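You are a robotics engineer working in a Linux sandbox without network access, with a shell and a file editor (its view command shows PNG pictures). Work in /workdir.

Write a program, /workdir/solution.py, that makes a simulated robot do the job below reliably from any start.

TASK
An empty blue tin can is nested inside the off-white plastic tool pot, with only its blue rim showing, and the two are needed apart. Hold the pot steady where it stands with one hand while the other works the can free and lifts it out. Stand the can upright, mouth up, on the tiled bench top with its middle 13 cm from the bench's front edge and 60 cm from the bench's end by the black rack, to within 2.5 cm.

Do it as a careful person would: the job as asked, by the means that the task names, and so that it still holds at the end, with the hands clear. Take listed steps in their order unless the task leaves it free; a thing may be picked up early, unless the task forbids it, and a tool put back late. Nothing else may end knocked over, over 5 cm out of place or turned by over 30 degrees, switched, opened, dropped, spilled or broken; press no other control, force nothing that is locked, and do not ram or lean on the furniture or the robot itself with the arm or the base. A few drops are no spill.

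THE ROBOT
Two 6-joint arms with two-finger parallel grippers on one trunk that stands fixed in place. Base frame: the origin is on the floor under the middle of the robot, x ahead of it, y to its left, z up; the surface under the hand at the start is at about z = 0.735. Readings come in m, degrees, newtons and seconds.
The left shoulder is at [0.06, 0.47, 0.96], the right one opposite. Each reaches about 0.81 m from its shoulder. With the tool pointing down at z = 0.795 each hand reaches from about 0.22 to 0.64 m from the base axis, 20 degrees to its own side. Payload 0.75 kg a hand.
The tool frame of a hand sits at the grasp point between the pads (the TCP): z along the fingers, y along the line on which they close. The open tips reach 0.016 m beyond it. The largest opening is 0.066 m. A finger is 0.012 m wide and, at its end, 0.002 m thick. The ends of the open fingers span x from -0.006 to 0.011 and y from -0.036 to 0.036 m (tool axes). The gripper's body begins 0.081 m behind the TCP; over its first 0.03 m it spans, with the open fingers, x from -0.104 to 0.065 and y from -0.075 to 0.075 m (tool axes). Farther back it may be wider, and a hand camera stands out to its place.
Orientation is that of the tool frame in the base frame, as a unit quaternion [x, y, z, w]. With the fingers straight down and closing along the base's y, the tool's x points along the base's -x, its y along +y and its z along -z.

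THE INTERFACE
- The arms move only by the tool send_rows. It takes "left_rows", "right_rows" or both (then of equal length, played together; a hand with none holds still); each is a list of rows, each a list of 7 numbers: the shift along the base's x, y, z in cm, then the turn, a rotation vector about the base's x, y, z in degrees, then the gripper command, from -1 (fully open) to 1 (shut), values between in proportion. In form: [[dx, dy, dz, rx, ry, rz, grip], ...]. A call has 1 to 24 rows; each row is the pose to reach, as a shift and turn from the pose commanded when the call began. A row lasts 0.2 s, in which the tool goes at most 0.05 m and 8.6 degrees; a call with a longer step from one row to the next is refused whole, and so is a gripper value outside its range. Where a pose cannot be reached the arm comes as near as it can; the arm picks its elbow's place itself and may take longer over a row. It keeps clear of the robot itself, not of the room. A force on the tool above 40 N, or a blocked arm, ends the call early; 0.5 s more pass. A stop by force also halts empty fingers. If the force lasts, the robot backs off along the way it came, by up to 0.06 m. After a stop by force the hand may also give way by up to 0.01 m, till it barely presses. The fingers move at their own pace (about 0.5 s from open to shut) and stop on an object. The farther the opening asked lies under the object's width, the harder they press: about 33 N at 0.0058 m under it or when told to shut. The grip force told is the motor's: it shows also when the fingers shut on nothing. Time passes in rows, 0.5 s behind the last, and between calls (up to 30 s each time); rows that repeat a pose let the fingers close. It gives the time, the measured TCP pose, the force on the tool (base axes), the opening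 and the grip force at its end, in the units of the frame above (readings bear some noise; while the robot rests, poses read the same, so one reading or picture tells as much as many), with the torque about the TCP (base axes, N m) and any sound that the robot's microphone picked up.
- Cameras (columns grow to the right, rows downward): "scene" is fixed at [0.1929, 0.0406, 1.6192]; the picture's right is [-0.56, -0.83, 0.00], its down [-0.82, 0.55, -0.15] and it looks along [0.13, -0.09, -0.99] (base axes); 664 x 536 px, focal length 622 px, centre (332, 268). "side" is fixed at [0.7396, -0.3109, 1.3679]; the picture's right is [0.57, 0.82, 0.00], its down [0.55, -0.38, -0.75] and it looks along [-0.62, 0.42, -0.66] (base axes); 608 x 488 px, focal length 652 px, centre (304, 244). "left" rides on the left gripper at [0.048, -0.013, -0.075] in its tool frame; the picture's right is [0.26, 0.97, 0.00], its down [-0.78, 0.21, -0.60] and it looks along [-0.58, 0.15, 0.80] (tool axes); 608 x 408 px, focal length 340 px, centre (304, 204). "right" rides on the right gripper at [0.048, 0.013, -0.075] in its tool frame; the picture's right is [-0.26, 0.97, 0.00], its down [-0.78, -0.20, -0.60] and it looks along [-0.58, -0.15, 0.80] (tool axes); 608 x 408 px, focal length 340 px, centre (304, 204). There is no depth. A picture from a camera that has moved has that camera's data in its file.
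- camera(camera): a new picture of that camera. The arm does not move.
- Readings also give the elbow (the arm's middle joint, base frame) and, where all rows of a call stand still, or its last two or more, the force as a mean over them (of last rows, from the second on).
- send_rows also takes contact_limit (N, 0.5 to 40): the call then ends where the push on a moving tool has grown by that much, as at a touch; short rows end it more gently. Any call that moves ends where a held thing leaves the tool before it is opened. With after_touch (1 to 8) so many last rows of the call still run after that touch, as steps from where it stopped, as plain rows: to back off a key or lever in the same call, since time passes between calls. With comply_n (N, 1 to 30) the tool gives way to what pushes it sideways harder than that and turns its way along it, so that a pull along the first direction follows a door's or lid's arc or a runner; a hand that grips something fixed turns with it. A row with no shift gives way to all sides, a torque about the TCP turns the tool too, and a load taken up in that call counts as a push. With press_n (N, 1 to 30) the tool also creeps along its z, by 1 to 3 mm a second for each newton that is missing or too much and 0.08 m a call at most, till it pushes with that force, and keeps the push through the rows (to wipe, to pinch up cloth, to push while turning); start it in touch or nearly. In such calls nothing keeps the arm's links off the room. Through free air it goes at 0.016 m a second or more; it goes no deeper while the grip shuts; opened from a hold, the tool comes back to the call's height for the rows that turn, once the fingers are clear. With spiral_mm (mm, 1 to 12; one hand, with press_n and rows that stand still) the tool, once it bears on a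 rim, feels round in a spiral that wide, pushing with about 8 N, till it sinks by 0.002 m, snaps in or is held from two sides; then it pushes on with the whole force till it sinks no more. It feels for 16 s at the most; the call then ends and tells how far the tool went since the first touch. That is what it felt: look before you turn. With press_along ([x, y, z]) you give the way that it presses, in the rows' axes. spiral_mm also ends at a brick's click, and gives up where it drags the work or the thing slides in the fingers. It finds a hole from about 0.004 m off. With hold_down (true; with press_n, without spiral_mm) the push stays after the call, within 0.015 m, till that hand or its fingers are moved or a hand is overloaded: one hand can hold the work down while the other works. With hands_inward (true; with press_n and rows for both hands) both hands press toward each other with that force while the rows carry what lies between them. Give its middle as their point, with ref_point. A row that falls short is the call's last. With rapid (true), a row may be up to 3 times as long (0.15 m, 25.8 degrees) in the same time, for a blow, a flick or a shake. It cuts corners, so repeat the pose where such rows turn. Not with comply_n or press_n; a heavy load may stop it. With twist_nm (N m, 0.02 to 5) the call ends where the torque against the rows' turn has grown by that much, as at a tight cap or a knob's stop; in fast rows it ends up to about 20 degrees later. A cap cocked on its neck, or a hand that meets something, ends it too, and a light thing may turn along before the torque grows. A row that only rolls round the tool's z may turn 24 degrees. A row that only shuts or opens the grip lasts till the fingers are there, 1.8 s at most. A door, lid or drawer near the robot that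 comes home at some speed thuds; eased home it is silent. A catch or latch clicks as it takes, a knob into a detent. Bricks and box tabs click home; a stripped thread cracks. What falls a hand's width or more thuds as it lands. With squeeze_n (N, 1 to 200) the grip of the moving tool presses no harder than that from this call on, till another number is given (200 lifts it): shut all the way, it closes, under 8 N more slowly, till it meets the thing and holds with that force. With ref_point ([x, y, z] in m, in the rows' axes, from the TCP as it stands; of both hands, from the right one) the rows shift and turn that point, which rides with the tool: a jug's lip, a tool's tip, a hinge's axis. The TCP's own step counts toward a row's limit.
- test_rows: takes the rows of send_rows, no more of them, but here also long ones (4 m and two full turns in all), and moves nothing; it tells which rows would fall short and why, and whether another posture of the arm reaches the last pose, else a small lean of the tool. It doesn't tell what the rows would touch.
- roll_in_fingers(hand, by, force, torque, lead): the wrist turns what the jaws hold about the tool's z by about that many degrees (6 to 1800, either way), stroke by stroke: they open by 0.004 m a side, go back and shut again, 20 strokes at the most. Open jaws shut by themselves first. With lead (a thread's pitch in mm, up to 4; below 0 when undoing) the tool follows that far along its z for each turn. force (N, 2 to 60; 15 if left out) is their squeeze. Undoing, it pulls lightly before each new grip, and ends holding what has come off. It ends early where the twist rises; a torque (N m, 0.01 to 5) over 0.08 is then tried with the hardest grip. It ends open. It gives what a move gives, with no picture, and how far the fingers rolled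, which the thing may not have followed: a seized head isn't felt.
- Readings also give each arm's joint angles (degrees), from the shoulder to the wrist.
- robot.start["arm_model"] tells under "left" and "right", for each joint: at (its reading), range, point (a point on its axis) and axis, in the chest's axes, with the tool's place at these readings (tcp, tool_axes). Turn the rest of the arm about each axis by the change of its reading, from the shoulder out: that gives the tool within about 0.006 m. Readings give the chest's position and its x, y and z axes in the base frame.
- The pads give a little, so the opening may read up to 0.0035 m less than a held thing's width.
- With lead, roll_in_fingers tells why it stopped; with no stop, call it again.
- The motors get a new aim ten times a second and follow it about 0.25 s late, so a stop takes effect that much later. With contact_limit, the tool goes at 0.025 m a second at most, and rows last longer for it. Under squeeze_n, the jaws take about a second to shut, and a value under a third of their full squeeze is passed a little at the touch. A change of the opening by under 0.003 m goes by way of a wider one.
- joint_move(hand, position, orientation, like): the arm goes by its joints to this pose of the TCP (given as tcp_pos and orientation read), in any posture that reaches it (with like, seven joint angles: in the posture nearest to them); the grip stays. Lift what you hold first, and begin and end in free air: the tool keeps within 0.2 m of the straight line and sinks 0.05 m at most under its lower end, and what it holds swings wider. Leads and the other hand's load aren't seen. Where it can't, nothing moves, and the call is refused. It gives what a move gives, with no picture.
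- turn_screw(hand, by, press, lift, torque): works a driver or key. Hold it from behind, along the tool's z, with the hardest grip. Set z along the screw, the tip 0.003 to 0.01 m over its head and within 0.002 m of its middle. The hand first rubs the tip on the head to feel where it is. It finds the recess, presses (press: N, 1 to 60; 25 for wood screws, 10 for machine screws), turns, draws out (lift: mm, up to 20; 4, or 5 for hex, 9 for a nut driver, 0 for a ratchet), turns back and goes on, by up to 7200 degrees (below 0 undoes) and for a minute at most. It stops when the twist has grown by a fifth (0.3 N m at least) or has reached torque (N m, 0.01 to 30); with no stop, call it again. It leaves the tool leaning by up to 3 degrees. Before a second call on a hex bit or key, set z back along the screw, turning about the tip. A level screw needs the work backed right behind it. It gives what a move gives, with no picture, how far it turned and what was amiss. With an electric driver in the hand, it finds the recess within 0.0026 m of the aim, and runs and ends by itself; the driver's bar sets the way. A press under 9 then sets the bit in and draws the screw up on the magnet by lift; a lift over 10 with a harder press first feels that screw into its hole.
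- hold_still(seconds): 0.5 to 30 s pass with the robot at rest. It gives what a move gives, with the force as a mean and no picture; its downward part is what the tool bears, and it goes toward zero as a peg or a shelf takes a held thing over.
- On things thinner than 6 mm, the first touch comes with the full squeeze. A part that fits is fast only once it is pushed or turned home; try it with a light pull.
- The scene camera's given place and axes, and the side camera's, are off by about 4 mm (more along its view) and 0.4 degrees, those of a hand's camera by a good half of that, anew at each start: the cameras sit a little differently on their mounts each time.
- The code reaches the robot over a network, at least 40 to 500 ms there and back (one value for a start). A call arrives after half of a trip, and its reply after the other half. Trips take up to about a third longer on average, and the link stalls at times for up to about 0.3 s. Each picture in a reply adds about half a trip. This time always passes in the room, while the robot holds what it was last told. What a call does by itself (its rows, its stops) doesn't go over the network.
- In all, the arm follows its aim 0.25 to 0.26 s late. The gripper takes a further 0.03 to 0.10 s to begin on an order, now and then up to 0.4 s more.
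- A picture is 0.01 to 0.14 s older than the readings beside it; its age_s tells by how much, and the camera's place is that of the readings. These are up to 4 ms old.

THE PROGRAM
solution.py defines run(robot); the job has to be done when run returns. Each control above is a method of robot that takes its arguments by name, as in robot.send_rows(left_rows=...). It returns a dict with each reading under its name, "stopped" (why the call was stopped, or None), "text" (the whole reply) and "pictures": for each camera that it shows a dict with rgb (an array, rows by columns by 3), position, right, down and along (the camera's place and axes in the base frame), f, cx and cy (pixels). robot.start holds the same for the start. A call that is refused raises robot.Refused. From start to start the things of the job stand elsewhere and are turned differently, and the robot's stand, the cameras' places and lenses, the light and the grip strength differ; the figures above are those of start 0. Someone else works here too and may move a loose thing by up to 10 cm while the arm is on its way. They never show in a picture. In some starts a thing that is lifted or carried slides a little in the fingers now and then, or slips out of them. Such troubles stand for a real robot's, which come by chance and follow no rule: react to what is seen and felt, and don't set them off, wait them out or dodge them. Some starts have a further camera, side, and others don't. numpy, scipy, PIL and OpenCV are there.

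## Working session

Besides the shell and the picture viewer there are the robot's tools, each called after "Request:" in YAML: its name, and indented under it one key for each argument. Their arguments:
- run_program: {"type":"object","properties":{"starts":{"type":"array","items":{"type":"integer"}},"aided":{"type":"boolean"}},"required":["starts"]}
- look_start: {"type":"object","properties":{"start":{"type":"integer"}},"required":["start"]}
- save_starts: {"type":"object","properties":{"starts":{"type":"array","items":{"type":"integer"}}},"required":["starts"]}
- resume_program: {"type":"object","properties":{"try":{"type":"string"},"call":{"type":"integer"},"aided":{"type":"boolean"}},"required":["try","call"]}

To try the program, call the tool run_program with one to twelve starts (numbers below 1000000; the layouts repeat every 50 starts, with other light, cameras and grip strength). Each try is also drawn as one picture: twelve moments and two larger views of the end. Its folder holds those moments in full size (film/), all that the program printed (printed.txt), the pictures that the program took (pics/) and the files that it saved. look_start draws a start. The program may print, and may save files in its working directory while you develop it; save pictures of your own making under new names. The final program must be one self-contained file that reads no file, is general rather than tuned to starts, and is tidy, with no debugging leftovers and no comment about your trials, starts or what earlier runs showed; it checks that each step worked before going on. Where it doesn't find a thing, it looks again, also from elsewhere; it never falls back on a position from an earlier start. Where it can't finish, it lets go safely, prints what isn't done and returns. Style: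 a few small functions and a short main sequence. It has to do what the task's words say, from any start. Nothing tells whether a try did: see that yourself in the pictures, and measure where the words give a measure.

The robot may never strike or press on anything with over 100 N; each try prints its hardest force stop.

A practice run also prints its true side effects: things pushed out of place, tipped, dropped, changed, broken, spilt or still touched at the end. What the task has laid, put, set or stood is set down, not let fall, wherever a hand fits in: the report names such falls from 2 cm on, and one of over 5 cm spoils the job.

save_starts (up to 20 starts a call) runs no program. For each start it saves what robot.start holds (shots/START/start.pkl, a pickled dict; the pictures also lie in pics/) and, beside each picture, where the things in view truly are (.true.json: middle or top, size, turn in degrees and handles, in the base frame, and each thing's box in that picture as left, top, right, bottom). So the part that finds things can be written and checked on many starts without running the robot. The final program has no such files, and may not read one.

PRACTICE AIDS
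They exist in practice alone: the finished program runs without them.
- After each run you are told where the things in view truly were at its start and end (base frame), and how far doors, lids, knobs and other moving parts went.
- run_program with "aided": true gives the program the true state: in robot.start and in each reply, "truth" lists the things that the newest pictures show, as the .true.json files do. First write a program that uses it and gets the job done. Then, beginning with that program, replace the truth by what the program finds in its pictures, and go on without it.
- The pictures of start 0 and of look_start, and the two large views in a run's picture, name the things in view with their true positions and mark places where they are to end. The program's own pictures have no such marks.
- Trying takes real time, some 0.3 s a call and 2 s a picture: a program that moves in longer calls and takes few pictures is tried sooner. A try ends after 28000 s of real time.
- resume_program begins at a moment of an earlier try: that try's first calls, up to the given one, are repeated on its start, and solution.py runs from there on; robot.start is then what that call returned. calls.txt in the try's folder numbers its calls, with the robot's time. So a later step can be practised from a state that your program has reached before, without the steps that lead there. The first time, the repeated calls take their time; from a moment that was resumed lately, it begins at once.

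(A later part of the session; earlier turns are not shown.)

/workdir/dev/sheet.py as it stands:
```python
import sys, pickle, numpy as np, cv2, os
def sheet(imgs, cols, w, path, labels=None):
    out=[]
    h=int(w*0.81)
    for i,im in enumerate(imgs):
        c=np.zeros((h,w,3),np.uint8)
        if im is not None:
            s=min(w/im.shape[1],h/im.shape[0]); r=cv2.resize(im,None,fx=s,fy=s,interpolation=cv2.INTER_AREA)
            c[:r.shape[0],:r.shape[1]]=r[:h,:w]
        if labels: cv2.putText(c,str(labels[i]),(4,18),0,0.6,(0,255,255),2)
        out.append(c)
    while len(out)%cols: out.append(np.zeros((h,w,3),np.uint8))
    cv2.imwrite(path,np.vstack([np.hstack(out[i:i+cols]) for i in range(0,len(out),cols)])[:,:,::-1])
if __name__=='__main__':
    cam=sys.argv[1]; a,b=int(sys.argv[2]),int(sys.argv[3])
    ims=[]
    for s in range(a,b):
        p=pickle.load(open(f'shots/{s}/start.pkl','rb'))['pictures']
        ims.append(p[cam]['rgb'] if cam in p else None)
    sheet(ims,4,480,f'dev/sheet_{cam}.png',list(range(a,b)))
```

View /workdir/dev/sheet_scene.png

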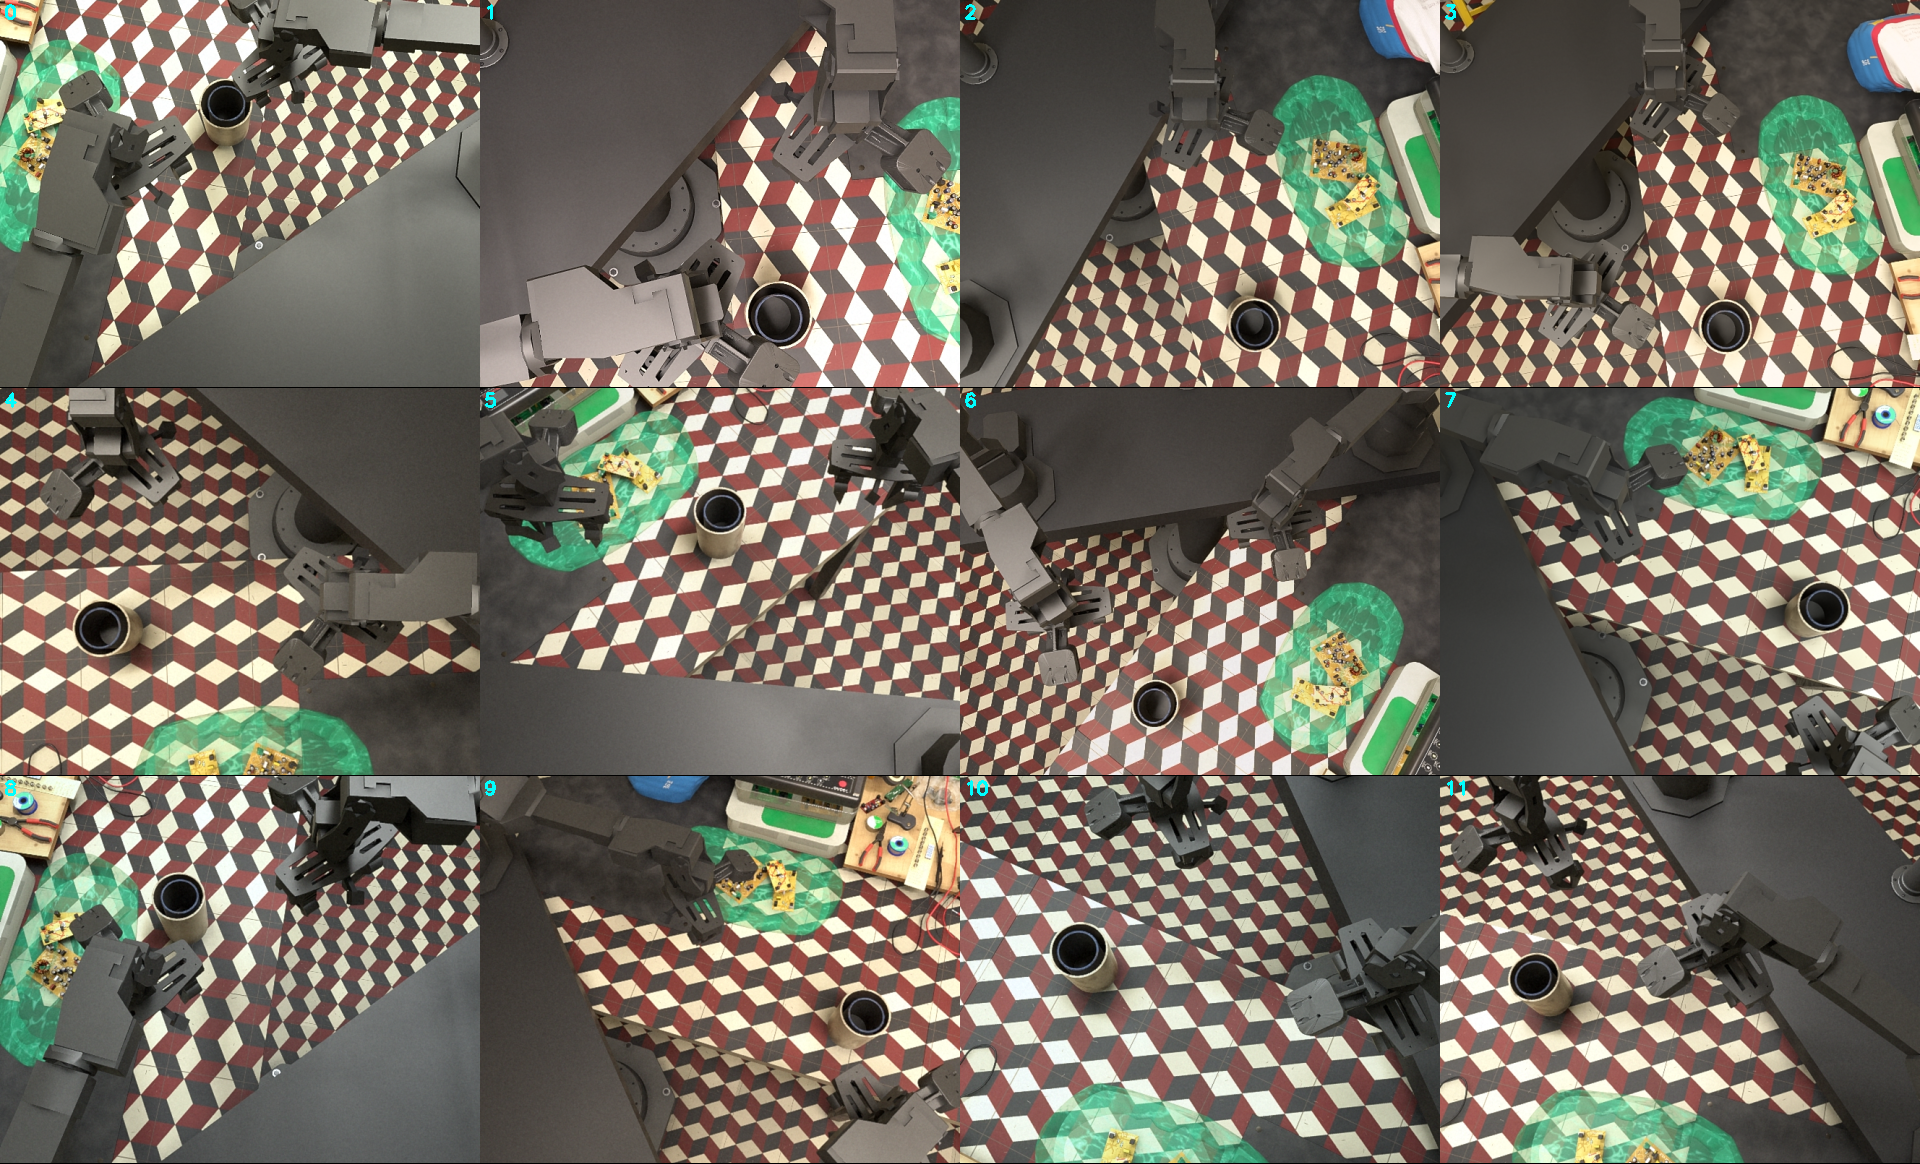

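View /workdir/dev/sheet_side.png

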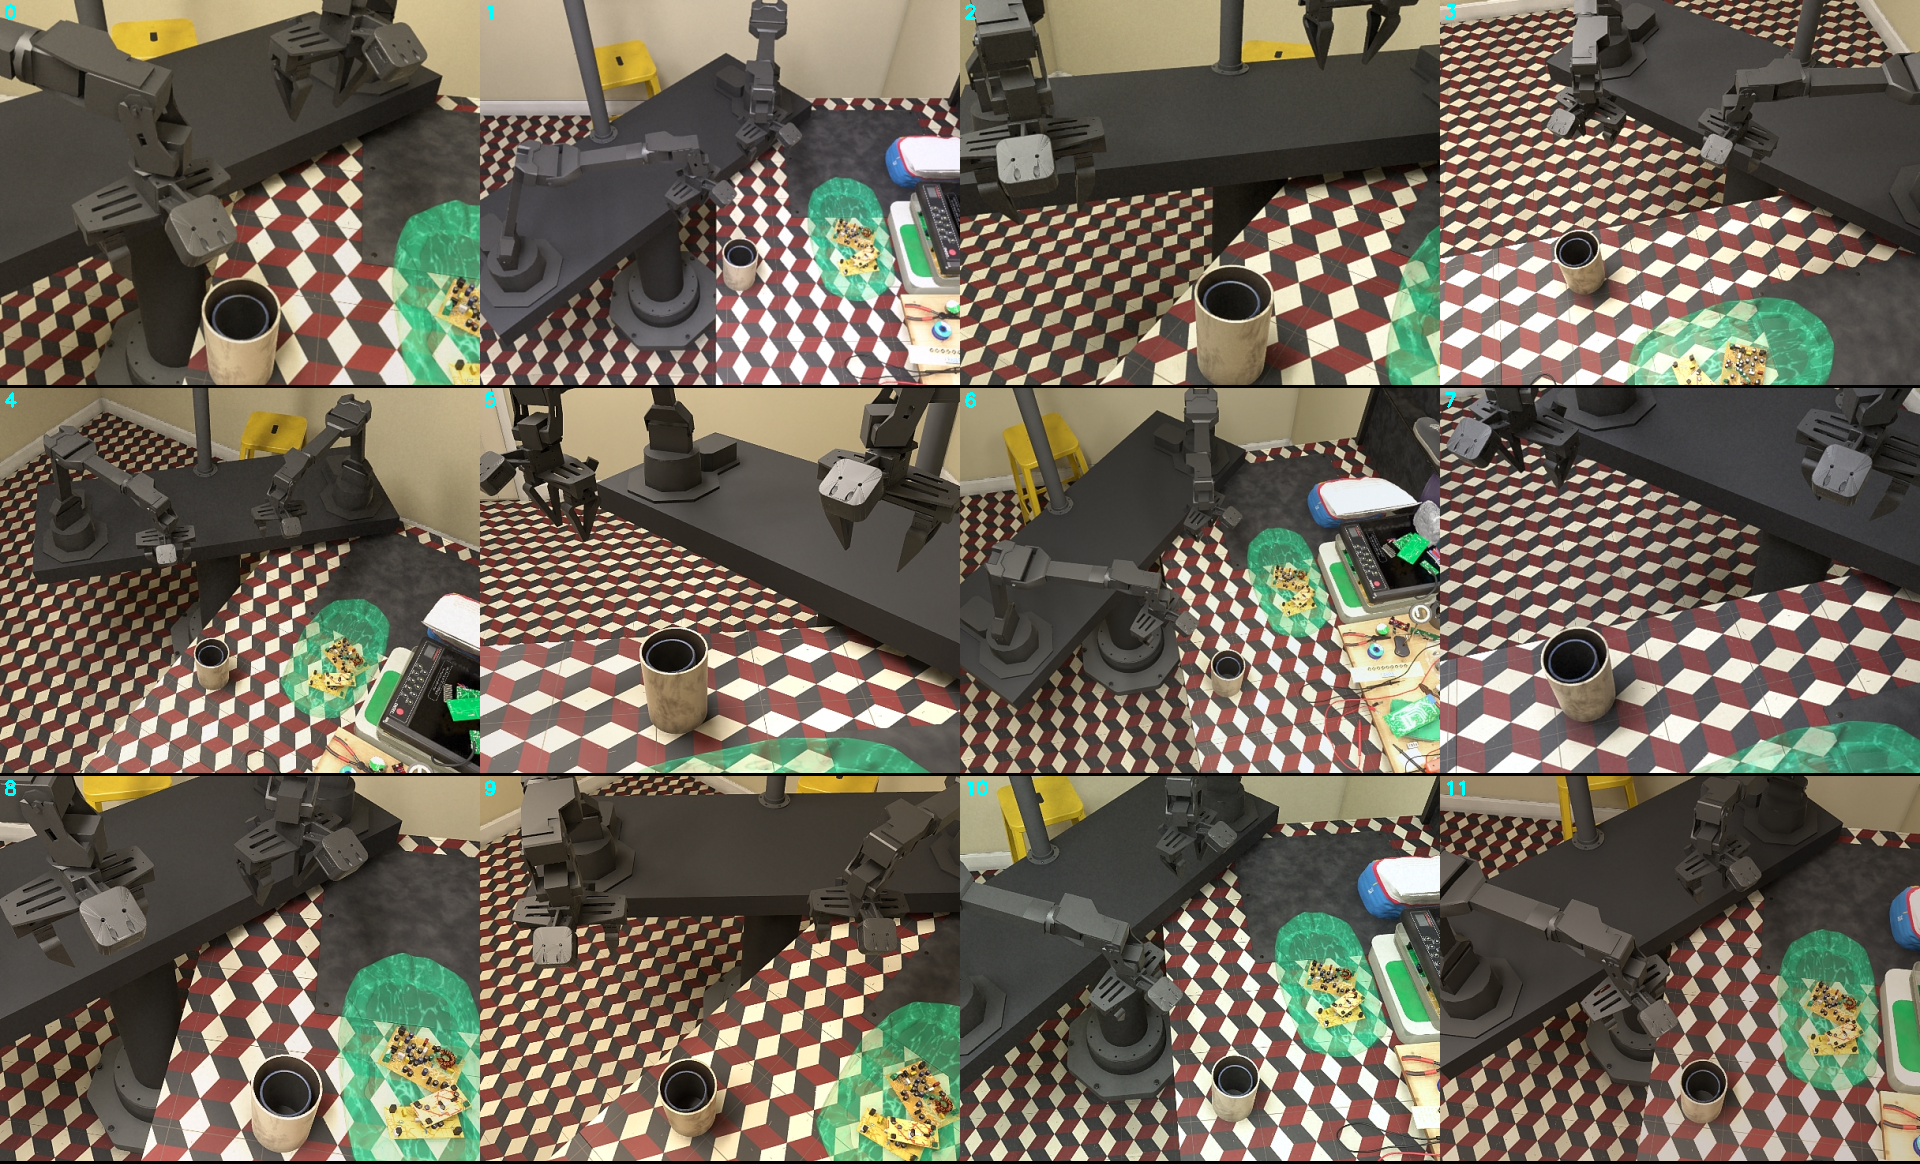

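```bash
cd /workdir; cat > dev/ortho.py <<'E'
import sys, pickle, numpy as np, cv2, json
def proj(p,P):
    d=np.asarray(P)-p['position']; z=d@p['along']
    return np.stack([p['cx']+p['f']*(d@p['right'])/z, p['cy']+p['f']*(d@p['down'])/z],-1),z
def truth(s):
    T={}
    for c in ['scene','right','left','side']:
        try:
            for t in json.load(open(f'/workdir/shots/{s}/pics/000_{c}.true.json'))['things']: T[t['name']]=t
        except Exception as e: pass
    return T
U=np.array([1,-1,0])/2**.5; N=np.array([1,1,0])/2**.5
def ortho(p,o,z=0.735,ur=(-0.7,1.0),nr=(-0.2,0.9),res=0.002):
    u=np.arange(*ur,res); n=np.arange(nr[1],nr[0],-res)
    P=o+u[None,:,None]*U+n[:,None,None]*N; P[...,2]=z
    q,d=proj(p,P); q[d<0]=-1
    im=cv2.remap(p['rgb'],q[...,0].astype('f4')-.5,q[...,1].astype('f4')-.5,cv2.INTER_LINEAR)
    for a in np.arange(-1,1.1,0.1):
        x=int(round((a-ur[0])/res)); y=int(round((nr[1]-a)/res))
        cv2.line(im,(x,0),(x,8),(0,255,255)); cv2.putText(im,f'{a:.1f}',(x-10,22),0,0.35,(0,255,255))
        cv2.line(im,(0,y),(8,y),(0,255,255)); cv2.putText(im,f'{a:.1f}',(10,y+3),0,0.35,(0,255,255))
    return im
if __name__=='__main__':
    ims=[]
    for a in sys.argv[1:]:
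        s,c=a.split(':'); st=pickle.load(open(f'shots/{s}/start.pkl','rb'))
        o=np.array(truth(s)['tiled bench top']['top'])-0.85*U-0.115*N
        ims.append(ortho(st['pictures'][c],o))
    cv2.imwrite('dev/ortho.png',np.vstack([np.hstack(ims[i:i+2]) for i in range(0,len(ims),2)])[:,:,::-1])
E
python3 dev/ortho.py 6:side 1:side 4:side 10:side
python3 - <<'E'
import sys; sys.path.insert(0,'dev')
from ortho import *
for s in range(20):
    T=truth(s); o=np.array(T['tiled bench top']['top'])-0.85*U-0.115*N
    p=np.array(T['white tool pot']['centre'])-o
    b=np.array(T['green carrier bag']['centre'])-o
    print(s,'origin u,n',round(o@U,3),round(o@N,3),'pot',round(p@U,3),round(p@N,3),'bag',round(b@U,3),round(b@N,3))
E
```

```text
0 origin u,n -0.0 0.185 pot 0.38 0.055 bag 0.263 0.374
1 origin u,n -0.05 0.235 pot 0.38 0.049 bag 0.264 0.373
2 origin u,n -0.0 0.135 pot 0.5 0.104 bag 0.263 0.372
3 origin u,n 0.001 0.235 pot 0.526 0.105 bag 0.262 0.373
4 origin u,n 0.001 0.235 pot 0.498 0.105 bag 0.262 0.373
5 origin u,n -0.0 0.135 pot 0.38 0.155 bag 0.263 0.372
6 origin u,n -0.0 0.185 pot 0.562 0.105 bag 0.263 0.374
7 origin u,n 0.001 0.235 pot 0.519 0.105 bag 0.262 0.373
8 origin u,n -0.0 0.185 pot 0.38 0.178 bag 0.263 0.374
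9 origin u,n 0.05 0.186 pot 0.557 0.104 bag 0.263 0.372
10 origin u,n 0.05 0.186 pot 0.538 0.104 bag 0.263 0.372
11 origin u,n -0.0 0.135 pot 0.52 0.104 bag 0.263 0.372
12 origin u,n -0.0 0.135 pot 0.34 0.104 bag 0.263 0.372
13 origin u,n 0.001 0.235 pot 0.38 0.041 bag 0.262 0.373
14 origin u,n -0.05 0.135 pot 0.453 0.105 bag 0.263 0.374
15 origin u,n -0.0 0.185 pot 0.511 0.105 bag 0.263 0.374
16 origin u,n -0.0 0.135 pot 0.514 0.104 bag 0.263 0.372
17 origin u,n -0.05 0.186 pot 0.444 0.105 bag 0.263 0.372
18 origin u,n -0.0 0.185 pot 0.38 0.173 bag 0.263 0.374
19 origin u,n -0.05 0.235 pot 0.38 0.021 bag 0.263 0.372
```

View /workdir/dev/ortho.png

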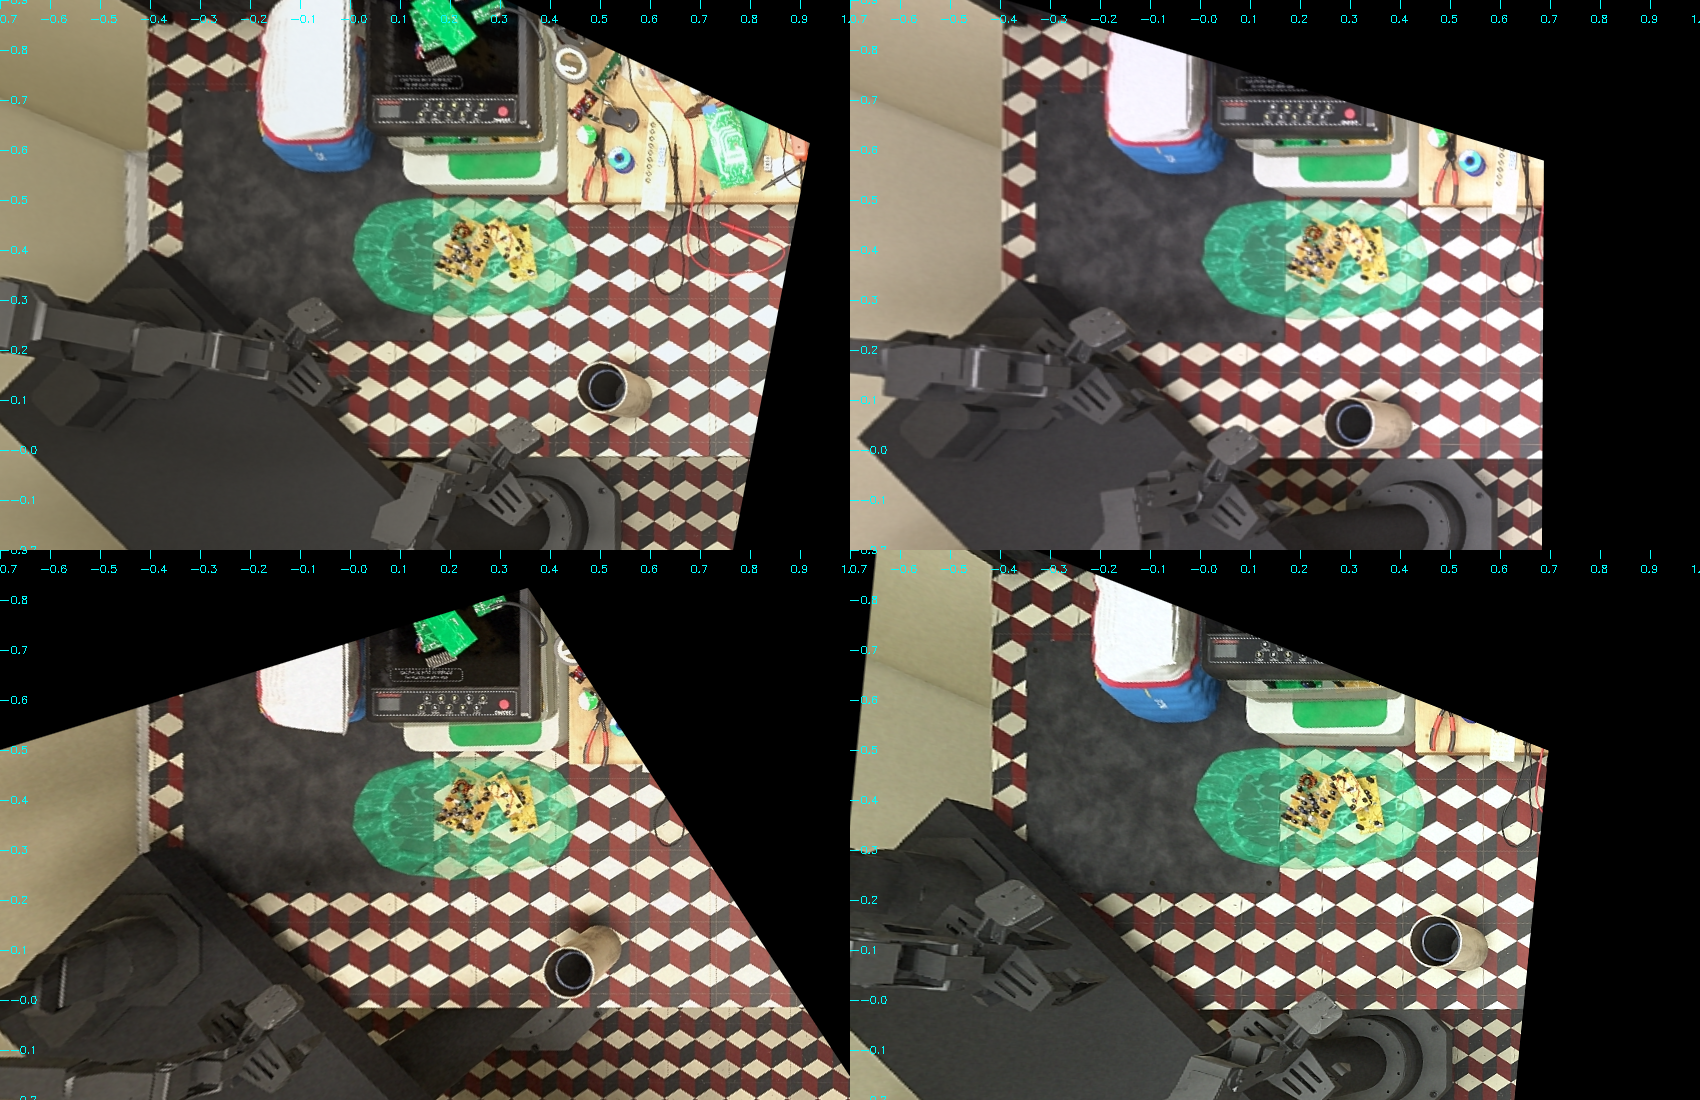

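View /workdir/shots/6/pics/000_side.png

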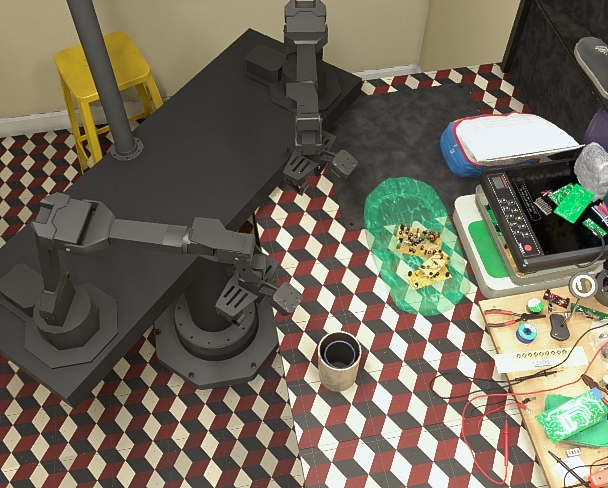

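Request:
save_starts:
  starts: [20,21,22,23,24,25,26,27,28,29,30,31,32,33,34,35,36,37,38,39]

```text
shots/20: start.pkl, pics/000_scene.true.json, pics/000_right.true.json, pics/000_left.true.json, pics/000_side.true.json
shots/21: start.pkl, pics/000_scene.true.json, pics/000_right.true.json, pics/000_left.true.json, pics/000_side.true.json
shots/22: start.pkl, pics/000_scene.true.json, pics/000_right.true.json, pics/000_left.true.json, pics/000_side.true.json
shots/23: start.pkl, pics/000_scene.true.json, pics/000_right.true.json, pics/000_left.true.json, pics/000_side.true.json
shots/24: start.pkl, pics/000_scene.true.json, pics/000_right.true.json, pics/000_left.true.json, pics/000_side.true.json
shots/25: start.pkl, pics/000_scene.true.json, pics/000_right.true.json, pics/000_left.true.json, pics/000_side.true.json
shots/26: start.pkl, pics/000_scene.true.json, pics/000_right.true.json, pics/000_left.true.json, pics/000_side.true.json
shots/27: start.pkl, pics/000_scene.true.json, pics/000_right.true.json, pics/000_left.true.json, pics/000_side.true.json
shots/28: start.pkl, pics/000_scene.true.json, pics/000_right.true.json, pics/000_left.true.json, pics/000_side.true.json
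shots/29: start.pkl, pics/000_scene.true.json, pics/000_right.true.json, pics/000_left.true.json, pics/000_side.true.json
shots/30: start.pkl, pics/000_scene.true.json, pics/000_right.true.json, pics/000_left.true.json, pics/000_side.true.json
shots/31: start.pkl, pics/000_scene.true.json, pics/000_right.true.json, pics/000_left.true.json, pics/000_side.true.json
shots/32: start.pkl, pics/000_scene.true.json, pics/000_right.true.json, pics/000_left.true.json, pics/000_side.true.json
shots/33: start.pkl, pics/000_scene.true.json, pics/000_right.true.json, pics/000_left.true.json, pics/000_side.true.json
shots/34: start.pkl, pics/000_scene.true.json, pics/000_right.true.json, pics/000_left.true.json, pics/000_side.true.json
shots/35: start.pkl, pics/000_scene.true.json, pics/000_right.true.json, pics/000_left.true.json, pics/000_side.true.json
shots/36: start.pkl, pics/000_scene.true.json, pics/000_right.true.json, pics/000_left.true.json, pics/000_side.true.json
shots/37: start.pkl, pics/000_scene.true.json, pics/000_right.true.json, pics/000_left.true.json, pics/000_side.true.json
shots/38: start.pkl, pics/000_scene.true.json, pics/000_right.true.json, pics/000_left.true.json, pics/000_side.true.json
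shots/39: start.pkl, pics/000_scene.true.json, pics/000_right.true.json, pics/000_left.true.json, pics/000_side.true.json
```

Request:
save_starts:
  starts: [40,41,42,43,44,45,46,47,48,49,50,51,52,53,59,109]

```text
shots/40: start.pkl, pics/000_scene.true.json, pics/000_right.true.json, pics/000_left.true.json, pics/000_side.true.json
shots/41: start.pkl, pics/000_scene.true.json, pics/000_right.true.json, pics/000_left.true.json, pics/000_side.true.json
shots/42: start.pkl, pics/000_scene.true.json, pics/000_right.true.json, pics/000_left.true.json, pics/000_side.true.json
shots/43: start.pkl, pics/000_scene.true.json, pics/000_right.true.json, pics/000_left.true.json, pics/000_side.true.json
shots/44: start.pkl, pics/000_scene.true.json, pics/000_right.true.json, pics/000_left.true.json, pics/000_side.true.json
shots/45: start.pkl, pics/000_scene.true.json, pics/000_right.true.json, pics/000_left.true.json, pics/000_side.true.json
shots/46: start.pkl, pics/000_scene.true.json, pics/000_right.true.json, pics/000_left.true.json, pics/000_side.true.json
shots/47: start.pkl, pics/000_scene.true.json, pics/000_right.true.json, pics/000_left.true.json, pics/000_side.true.json
shots/48: start.pkl, pics/000_scene.true.json, pics/000_right.true.json, pics/000_left.true.json, pics/000_side.true.json
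shots/49: start.pkl, pics/000_scene.true.json, pics/000_right.true.json, pics/000_left.true.json, pics/000_side.true.json
shots/50: start.pkl, pics/000_scene.true.json, pics/000_right.true.json, pics/000_left.true.json, pics/000_side.true.json
shots/51: start.pkl, pics/000_scene.true.json, pics/000_right.true.json, pics/000_left.true.json, pics/000_side.true.json
shots/52: start.pkl, pics/000_scene.true.json, pics/000_right.true.json, pics/000_left.true.json, pics/000_side.true.json
shots/53: start.pkl, pics/000_scene.true.json, pics/000_right.true.json, pics/000_left.true.json, pics/000_side.true.json
shots/59: start.pkl, pics/000_scene.true.json, pics/000_right.true.json, pics/000_left.true.json, pics/000_side.true.json
shots/109: start.pkl, pics/000_scene.true.json, pics/000_right.true.json, pics/000_left.true.json, pics/000_side.true.json
```

```bash
cd /workdir; python3 - <<'E'
import sys,os; sys.path.insert(0,'dev')
from ortho import *
for s in sorted(map(int,os.listdir('shots'))):
    T=truth(s); o=np.array(T['tiled bench top']['top'])-0.85*U-0.115*N
    c=np.array(T['white tool pot']['centre']); p=c-o
    k=np.array(T['blue tool can']['centre'])-c
    st=pickle.load(open(f'shots/{s}/start.pkl','rb'))
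    g=o+0.2*U+0.115*N
    print(s,T['tiled bench top']['yaw'],'o',round(o@U,3),round(o@N,3),'pot un',round(p@U,3),round(p@N,3),'xy',c[:2],'dL %.3f dR %.3f'%(np.hypot(c[0]-.06,c[1]-.47),np.hypot(c[0]-.06,c[1]+.47)),'goal',g[:2].round(3),'gL %.3f gR %.3f'%(np.hypot(g[0]-.06,g[1]-.47),np.hypot(g[0]-.06,g[1]+.47)),'can',round(k@U,3),round(k@N,3),T['white tool pot']['yaw'],'side' in st['pictures'], T['tiled bench top']['top'][2])
E
```

```text
0 -45.0 o -0.0 0.185 pot un 0.38 0.055 xy [ 0.438 -0.099] dL 0.683 dR 0.530 goal [0.353 0.071] gL 0.496 gR 0.615 can 0.006 0.0 -45.0 True 0.735
1 -45.0 o -0.05 0.235 pot un 0.38 0.049 xy [ 0.434 -0.033] dL 0.627 dR 0.575 goal [0.353 0.142] gL 0.440 gR 0.678 can 0.005 0.001 -45.0 True 0.735
2 -45.0 o -0.0 0.135 pot un 0.5 0.104 xy [ 0.523 -0.184] dL 0.801 dR 0.544 goal [0.318 0.036] gL 0.505 gR 0.568 can 0.005 0.001 -45.0 True 0.735
3 -45.0 o 0.001 0.235 pot un 0.526 0.105 xy [ 0.613 -0.132] dL 0.817 dR 0.648 goal [0.389 0.106] gL 0.491 gR 0.663 can 0.006 -0.0 -45.0 True 0.735
4 -45.0 o 0.001 0.235 pot un 0.498 0.105 xy [ 0.593 -0.112] dL 0.789 dR 0.642 goal [0.389 0.106] gL 0.491 gR 0.663 can 0.006 -0.0 -45.0 True 0.735
5 -45.0 o -0.0 0.135 pot un 0.38 0.155 xy [ 0.474 -0.064] dL 0.676 dR 0.580 goal [0.318 0.036] gL 0.505 gR 0.568 can 0.004 -0.0 -45.0 True 0.735
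6 -45.0 o -0.0 0.185 pot un 0.562 0.105 xy [ 0.602 -0.192] dL 0.856 dR 0.609 goal [0.353 0.071] gL 0.496 gR 0.615 can 0.006 -0.0 -45.0 True 0.735
7 -45.0 o 0.001 0.235 pot un 0.519 0.105 xy [ 0.608 -0.127] dL 0.810 dR 0.646 goal [0.389 0.106] gL 0.491 gR 0.663 can 0.006 -0.0 -45.0 True 0.735
8 -45.0 o -0.0 0.185 pot un 0.38 0.178 xy [ 0.525 -0.012] dL 0.670 dR 0.653 goal [0.353 0.071] gL 0.496 gR 0.615 can 0.006 0.0 -45.0 True 0.735
9 -45.0 o 0.05 0.186 pot un 0.557 0.104 xy [ 0.634 -0.224] dL 0.901 dR 0.624 goal [0.389 0.036] gL 0.545 gR 0.603 can 0.006 -0.0 -45.0 True 0.735
10 -45.0 o 0.05 0.186 pot un 0.538 0.104 xy [ 0.621 -0.211] dL 0.882 dR 0.618 goal [0.389 0.036] gL 0.545 gR 0.603 can 0.004 -0.0 -45.0 True 0.735
11 -45.0 o -0.0 0.135 pot un 0.52 0.104 xy [ 0.537 -0.198] dL 0.821 dR 0.549 goal [0.318 0.036] gL 0.505 gR 0.568 can 0.006 -0.0 -45.0 True 0.735
12 -45.0 o -0.0 0.135 pot un 0.34 0.104 xy [ 0.41  -0.071] dL 0.644 dR 0.531 goal [0.318 0.036] gL 0.505 gR 0.568 can 0.005 0.001 -45.0 True 0.735
13 -45.0 o 0.001 0.235 pot un 0.38 0.041 xy [ 0.464 -0.074] dL 0.678 dR 0.566 goal [0.389 0.106] gL 0.491 gR 0.663 can 0.004 -0.0 -45.0 True 0.735
14 -45.0 o -0.05 0.135 pot un 0.453 0.105 xy [ 0.454 -0.115] dL 0.705 dR 0.530 goal [0.282 0.071] gL 0.457 gR 0.585 can 0.004 0.0 -45.0 True 0.735
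15 -45.0 o -0.0 0.185 pot un 0.511 0.105 xy [ 0.566 -0.156] dL 0.805 dR 0.596 goal [0.353 0.071] gL 0.496 gR 0.615 can 0.006 -0.0 -45.0 True 0.735
16 -45.0 o -0.0 0.135 pot un 0.514 0.104 xy [ 0.533 -0.194] dL 0.815 dR 0.548 goal [0.318 0.036] gL 0.505 gR 0.568 can 0.005 0.001 -45.0 True 0.735
17 -45.0 o -0.05 0.186 pot un 0.444 0.105 xy [ 0.484 -0.073] dL 0.689 dR 0.581 goal [0.318 0.107] gL 0.446 gR 0.632 can 0.005 -0.001 -45.0 True 0.735
18 -45.0 o -0.0 0.185 pot un 0.38 0.173 xy [ 0.522 -0.016] dL 0.671 dR 0.648 goal [0.353 0.071] gL 0.496 gR 0.615 can 0.004 0.0 -45.0 True 0.735
19 -45.0 o -0.05 0.235 pot un 0.38 0.021 xy [ 0.414 -0.052] dL 0.631 dR 0.548 goal [0.353 0.142] gL 0.440 gR 0.678 can 0.006 -0.0 -45.0 True 0.735
20 -45.0 o -0.0 0.185 pot un 0.347 0.105 xy [ 0.45 -0.04] dL 0.642 dR 0.581 goal [0.353 0.071] gL 0.496 gR 0.615 can 0.006 0.0 -45.0 True 0.735
21 -45.0 o -0.0 0.185 pot un 0.432 0.106 xy [ 0.511 -0.1  ] dL 0.727 dR 0.583 goal [0.353 0.071] gL 0.496 gR 0.615 can 0.005 -0.001 -45.0 True 0.735
22 -45.0 o 0.05 0.135 pot un 0.348 0.105 xy [ 0.451 -0.112] dL 0.701 dR 0.530 goal [ 0.353 -0.   ] gL 0.554 gR 0.554 can 0.005 0.001 -45.0 True 0.735
23 -45.0 o 0.05 0.186 pot un 0.38 0.147 xy [ 0.539 -0.069] dL 0.721 dR 0.625 goal [0.389 0.036] gL 0.545 gR 0.603 can 0.005 -0.001 -45.0 True 0.735
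24 -45.0 o -0.05 0.185 pot un 0.446 0.105 xy [ 0.485 -0.075] dL 0.691 dR 0.580 goal [0.318 0.106] gL 0.447 gR 0.631 can 0.005 0.001 -45.0 True 0.735
25 -45.0 o -0.0 0.185 pot un 0.322 0.105 xy [ 0.433 -0.023] dL 0.618 dR 0.582 goal [0.353 0.071] gL 0.496 gR 0.615 can 0.006 0.0 -45.0 True 0.735
26 -45.0 o -0.0 0.135 pot un 0.479 0.104 xy [ 0.508 -0.169] dL 0.780 dR 0.540 goal [0.318 0.036] gL 0.505 gR 0.568 can 0.006 0.0 -45.0 True 0.735
27 -45.0 o 0.05 0.186 pot un 0.514 0.104 xy [ 0.604 -0.194] dL 0.858 dR 0.610 goal [0.389 0.036] gL 0.545 gR 0.603 can 0.004 -0.0 -45.0 True 0.735
28 -45.0 o -0.05 0.235 pot un 0.562 0.105 xy [ 0.602 -0.121] dL 0.802 dR 0.645 goal [0.353 0.142] gL 0.440 gR 0.678 can 0.004 -0.0 -45.0 True 0.735
29 -45.0 o 0.05 0.235 pot un 0.38 0.141 xy [ 0.57  -0.038] dL 0.720 dR 0.668 goal [0.424 0.071] gL 0.541 gR 0.652 can 0.004 -0.0 -45.0 True 0.735
30 -45.0 o -0.0 0.135 pot un 0.327 0.104 xy [ 0.401 -0.062] dL 0.632 dR 0.532 goal [0.318 0.036] gL 0.505 gR 0.568 can 0.004 -0.0 -45.0 True 0.735
31 -45.0 o 0.001 0.235 pot un 0.379 0.057 xy [ 0.475 -0.062] dL 0.675 dR 0.582 goal [0.389 0.106] gL 0.491 gR 0.663 can 0.006 -0.0 -45.0 True 0.735
32 -45.0 o 0.05 0.186 pot un 0.573 0.105 xy [ 0.646 -0.235] dL 0.917 dR 0.631 goal [0.389 0.036] gL 0.545 gR 0.603 can 0.005 -0.001 -45.0 True 0.735
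33 -45.0 o -0.05 0.235 pot un 0.38 0.179 xy [0.526 0.059] dL 0.621 dR 0.705 goal [0.353 0.142] gL 0.440 gR 0.678 can 0.005 0.001 -45.0 True 0.735
34 -45.0 o -0.05 0.186 pot un 0.518 0.104 xy [ 0.536 -0.126] dL 0.763 dR 0.587 goal [0.318 0.107] gL 0.446 gR 0.632 can 0.005 0.001 -45.0 True 0.735
35 -45.0 o 0.001 0.235 pot un 0.379 0.173 xy [0.557 0.02 ] dL 0.670 dR 0.698 goal [0.389 0.106] gL 0.491 gR 0.663 can 0.006 0.0 -45.0 True 0.735
36 -45.0 o -0.0 0.185 pot un 0.498 0.105 xy [ 0.557 -0.147] dL 0.792 dR 0.593 goal [0.353 0.071] gL 0.496 gR 0.615 can 0.006 -0.0 -45.0 True 0.735
37 -45.0 o -0.0 0.135 pot un 0.38 0.166 xy [ 0.482 -0.056] dL 0.674 dR 0.591 goal [0.318 0.036] gL 0.505 gR 0.568 can 0.004 0.0 -45.0 True 0.735
38 -45.0 o 0.05 0.235 pot un 0.293 0.105 xy [ 0.483 -0.002] dL 0.634 dR 0.631 goal [0.424 0.071] gL 0.541 gR 0.652 can 0.005 -0.001 -45.0 True 0.735
39 -45.0 o -0.05 0.235 pot un 0.38 0.149 xy [0.505 0.038] dL 0.620 dR 0.675 goal [0.353 0.142] gL 0.440 gR 0.678 can 0.004 0.0 -45.0 True 0.735
40 -45.0 o 0.05 0.135 pot un 0.341 0.105 xy [ 0.446 -0.107] dL 0.694 dR 0.530 goal [ 0.353 -0.   ] gL 0.554 gR 0.554 can 0.005 0.001 -45.0 True 0.735
41 -45.0 o 0.001 0.235 pot un 0.423 0.105 xy [ 0.54  -0.059] dL 0.714 dR 0.632 goal [0.389 0.106] gL 0.491 gR 0.663 can 0.004 -0.0 -45.0 True 0.735
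42 -45.0 o -0.05 0.185 pot un 0.533 0.105 xy [ 0.547 -0.137] dL 0.778 dR 0.590 goal [0.318 0.106] gL 0.447 gR 0.631 can 0.006 0.0 -45.0 True 0.735
43 -45.0 o -0.0 0.135 pot un 0.435 0.104 xy [ 0.477 -0.138] dL 0.737 dR 0.533 goal [0.318 0.036] gL 0.505 gR 0.568 can 0.005 0.001 -45.0 True 0.735
44 -45.0 o 0.001 0.235 pot un 0.577 0.105 xy [ 0.649 -0.168] dL 0.868 dR 0.662 goal [0.389 0.106] gL 0.491 gR 0.663 can 0.006 0.0 -45.0 True 0.735
45 -45.0 o 0.05 0.186 pot un 0.569 0.104 xy [ 0.643 -0.233] dL 0.913 dR 0.629 goal [0.389 0.036] gL 0.545 gR 0.603 can 0.006 0.0 -45.0 True 0.735
46 -90.0 o -0.178 -0.221 pot un 0.455 0.385 xy [ 0.312 -0.08 ] dL 0.605 dR 0.464 goal [-0.06 -0.09] gL 0.573 gR 0.398 can 0.004 -0.004 -90.0 True 0.735
47 -45.0 o 0.05 0.186 pot un 0.414 0.104 xy [ 0.533 -0.123] dL 0.759 dR 0.587 goal [0.389 0.036] gL 0.545 gR 0.603 can 0.006 -0.0 -45.0 True 0.735
48 -90.0 o -0.178 -0.221 pot un 0.455 0.385 xy [ 0.312 -0.08 ] dL 0.605 dR 0.464 goal [-0.06 -0.09] gL 0.573 gR 0.398 can 0.004 -0.004 -90.0 True 0.735
49 -45.0 o 0.05 0.186 pot un 0.414 0.104 xy [ 0.533 -0.123] dL 0.759 dR 0.587 goal [0.389 0.036] gL 0.545 gR 0.603 can 0.006 -0.0 -45.0 True 0.735
50 -45.0 o -0.0 0.185 pot un 0.38 0.055 xy [ 0.438 -0.099] dL 0.683 dR 0.530 goal [0.353 0.071] gL 0.496 gR 0.615 can 0.006 0.0 -45.0 True 0.735
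51 -45.0 o -0.05 0.235 pot un 0.38 0.049 xy [ 0.434 -0.033] dL 0.627 dR 0.575 goal [0.353 0.142] gL 0.440 gR 0.678 can 0.005 0.001 -45.0 True 0.735
52 -45.0 o -0.0 0.135 pot un 0.5 0.104 xy [ 0.523 -0.184] dL 0.801 dR 0.544 goal [0.318 0.036] gL 0.505 gR 0.568 can 0.005 0.001 -45.0 True 0.735
53 -45.0 o 0.001 0.235 pot un 0.526 0.105 xy [ 0.613 -0.132] dL 0.817 dR 0.648 goal [0.389 0.106] gL 0.491 gR 0.663 can 0.006 -0.0 -45.0 True 0.735
59 -45.0 o 0.05 0.186 pot un 0.557 0.104 xy [ 0.634 -0.224] dL 0.901 dR 0.624 goal [0.389 0.036] gL 0.545 gR 0.603 can 0.006 -0.0 -45.0 True 0.735
109 -45.0 o 0.05 0.186 pot un 0.557 0.104 xy [ 0.634 -0.224] dL 0.901 dR 0.624 goal [0.389 0.036] gL 0.545 gR 0.603 can 0.006 -0.0 -45.0 True 0.735
```

Request:
look_start:
  start: 46

```text
clock: 0.0
left_tcp_pos: [0.3287, 0.1314, 0.9882]
left_orientation: [0.001, 1.0, 0.005, -0.003]
left_wrist_force: [0.2, -0.4, -1.0]
left_torque: [-0.01, -0.03, 0.0]
left_finger_gap: 0.066
left_gripper_force: 0.0
left_joint angles: [51.6, 15.6, 0.0, 83.1, 0.0, 82.1, 51.4]
left_elbow: [0.1459, 0.3619, 1.233]
right_tcp_pos: [0.323, -0.1449, 1.0532]
right_orientation: [0.0, 1.0, -0.005, -0.004]
right_wrist_force: [-1.3, -0.3, 0.2]
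right_torque: [0.0, 0.0, 0.01]
right_finger_gap: 0.066
right_gripper_force: 0.0
right_joint angles: [51.0, 12.1, 0.0, 75.7, 0.0, 93.0, 50.9]
right_elbow: [0.1363, -0.3761, 1.2411]
chest position: [0.0, 0.0, 0.9601]
chest axes: [[1.0, -0.0002, 0.0], [0.0002, 1.0, 0.0], [0.0, 0.0, 1.0]]
pictures: runs/005_start46/pics/000_scene.png, runs/005_start46/pics/000_right.png, runs/005_start46/pics/000_left.png, runs/005_start46/pics/000_side.png
```

```bash
cd /workdir; python3 - <<'E'
import sys,os; sys.path.insert(0,'dev')
from ortho import *
from sheet import sheet
ims=[]
for s in (46,48):
    st=pickle.load(open(f'shots/{s}/start.pkl','rb'))
    print(truth(s)['tiled bench top'],truth(s)['white tool pot'],truth(s)['blue tool can'])
    print(st['text'])
    ims+=[st['pictures'][c]['rgb'] for c in ['scene','side','left','right']]
sheet(ims,4,480,'dev/a.png')
st=pickle.load(open(f'shots/0/start.pkl','rb'))
m=st['arm_model']['left']; P=np.array(m['point']); print(np.linalg.norm(np.diff(P,axis=0),axis=1), np.linalg.norm(P[5]-m['tcp']),np.linalg.norm(P[5]-P[3]))
E
```

```text
{'name': 'tiled bench top', 'top': [0.4, -0.55, 0.735], 'size': [1.7, 0.23], 'yaw': -90.0} {'name': 'white tool pot', 'centre': [0.312, -0.08, 0.798], 'size': [0.094, 0.092, 0.125], 'yaw': -90.0, 'tilt': 0, 'foot_top_z': [0.735, 0.86], 'box': [175, 316, 270, 447]} {'name': 'blue tool can', 'centre': [0.312, -0.085, 0.794], 'size': [0.068, 0.068, 0.11], 'yaw': -90.0, 'tilt': 0, 'foot_top_z': [0.739, 0.849], 'box': [184, 333, 253, 394]}
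clock: 0.0
left_tcp_pos: [0.3287, 0.1314, 0.9882]
left_orientation: [0.001, 1.0, 0.005, -0.003]
left_wrist_force: [0.2, -0.4, -1.0]
left_torque: [-0.01, -0.03, 0.0]
left_finger_gap: 0.066
left_gripper_force: 0.0
left_joint angles: [51.6, 15.6, 0.0, 83.1, 0.0, 82.1, 51.4]
left_elbow: [0.1459, 0.3619, 1.233]
right_tcp_pos: [0.323, -0.1449, 1.0532]
right_orientation: [0.0, 1.0, -0.005, -0.004]
right_wrist_force: [-1.3, -0.3, 0.2]
right_torque: [0.0, 0.0, 0.01]
right_finger_gap: 0.066
right_gripper_force: 0.0
right_joint angles: [51.0, 12.1, 0.0, 75.7, 0.0, 93.0, 50.9]
right_elbow: [0.1363, -0.3761, 1.2411]
chest position: [0.0, 0.0, 0.9601]
chest axes: [[1.0, -0.0002, 0.0], [0.0002, 1.0, 0.0], [0.0, 0.0, 1.0]]
{'name': 'tiled bench top', 'top': [0.4, -0.55, 0.735], 'size': [1.7, 0.23], 'yaw': -90.0} {'name': 'white tool pot', 'centre': [0.312, -0.08, 0.798], 'size': [0.094, 0.092, 0.125], 'yaw': -90.0, 'tilt': 0, 'foot_top_z': [0.735, 0.86], 'box': [199, 321, 290, 446]} {'name': 'blue tool can', 'centre': [0.312, -0.085, 0.794], 'size': [0.068, 0.068, 0.11], 'yaw': -90.0, 'tilt': 0, 'foot_top_z': [0.739, 0.849], 'box': [208, 338, 275, 401]}
clock: 0.0
left_tcp_pos: [0.3383, 0.1058, 1.0465]
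left_orientation: [0.001, 1.0, 0.006, -0.004]
left_wrist_force: [-0.5, 0.6, 0.1]
left_torque: [-0.01, 0.01, 0.02]
left_finger_gap: 0.0661
left_gripper_force: 0.1
left_joint angles: [52.6, 20.9, 0.0, 63.9, 0.0, 96.1, 52.5]
left_elbow: [0.159, 0.3411, 1.219]
right_tcp_pos: [0.3167, -0.1596, 1.0483]
right_orientation: [0.0, 1.0, -0.004, -0.002]
right_wrist_force: [0.8, -0.5, 0.2]
right_torque: [-0.02, 0.04, 0.0]
right_finger_gap: 0.0661
right_gripper_force: 0.0
right_joint angles: [50.5, 8.8, 0.0, 81.0, -0.1, 90.8, 50.4]
right_elbow: [0.1268, -0.3888, 1.247]
chest position: [-0.0, 0.0001, 0.9599]
chest axes: [[1.0, -0.0002, 0.0], [0.0002, 1.0, 0.0], [0.0, 0.0, 1.0]]
[0.0481     0.         0.30585632 0.19999027 0.0999786  0.10470955] 0.199718076297565 0.2999688483826279
```

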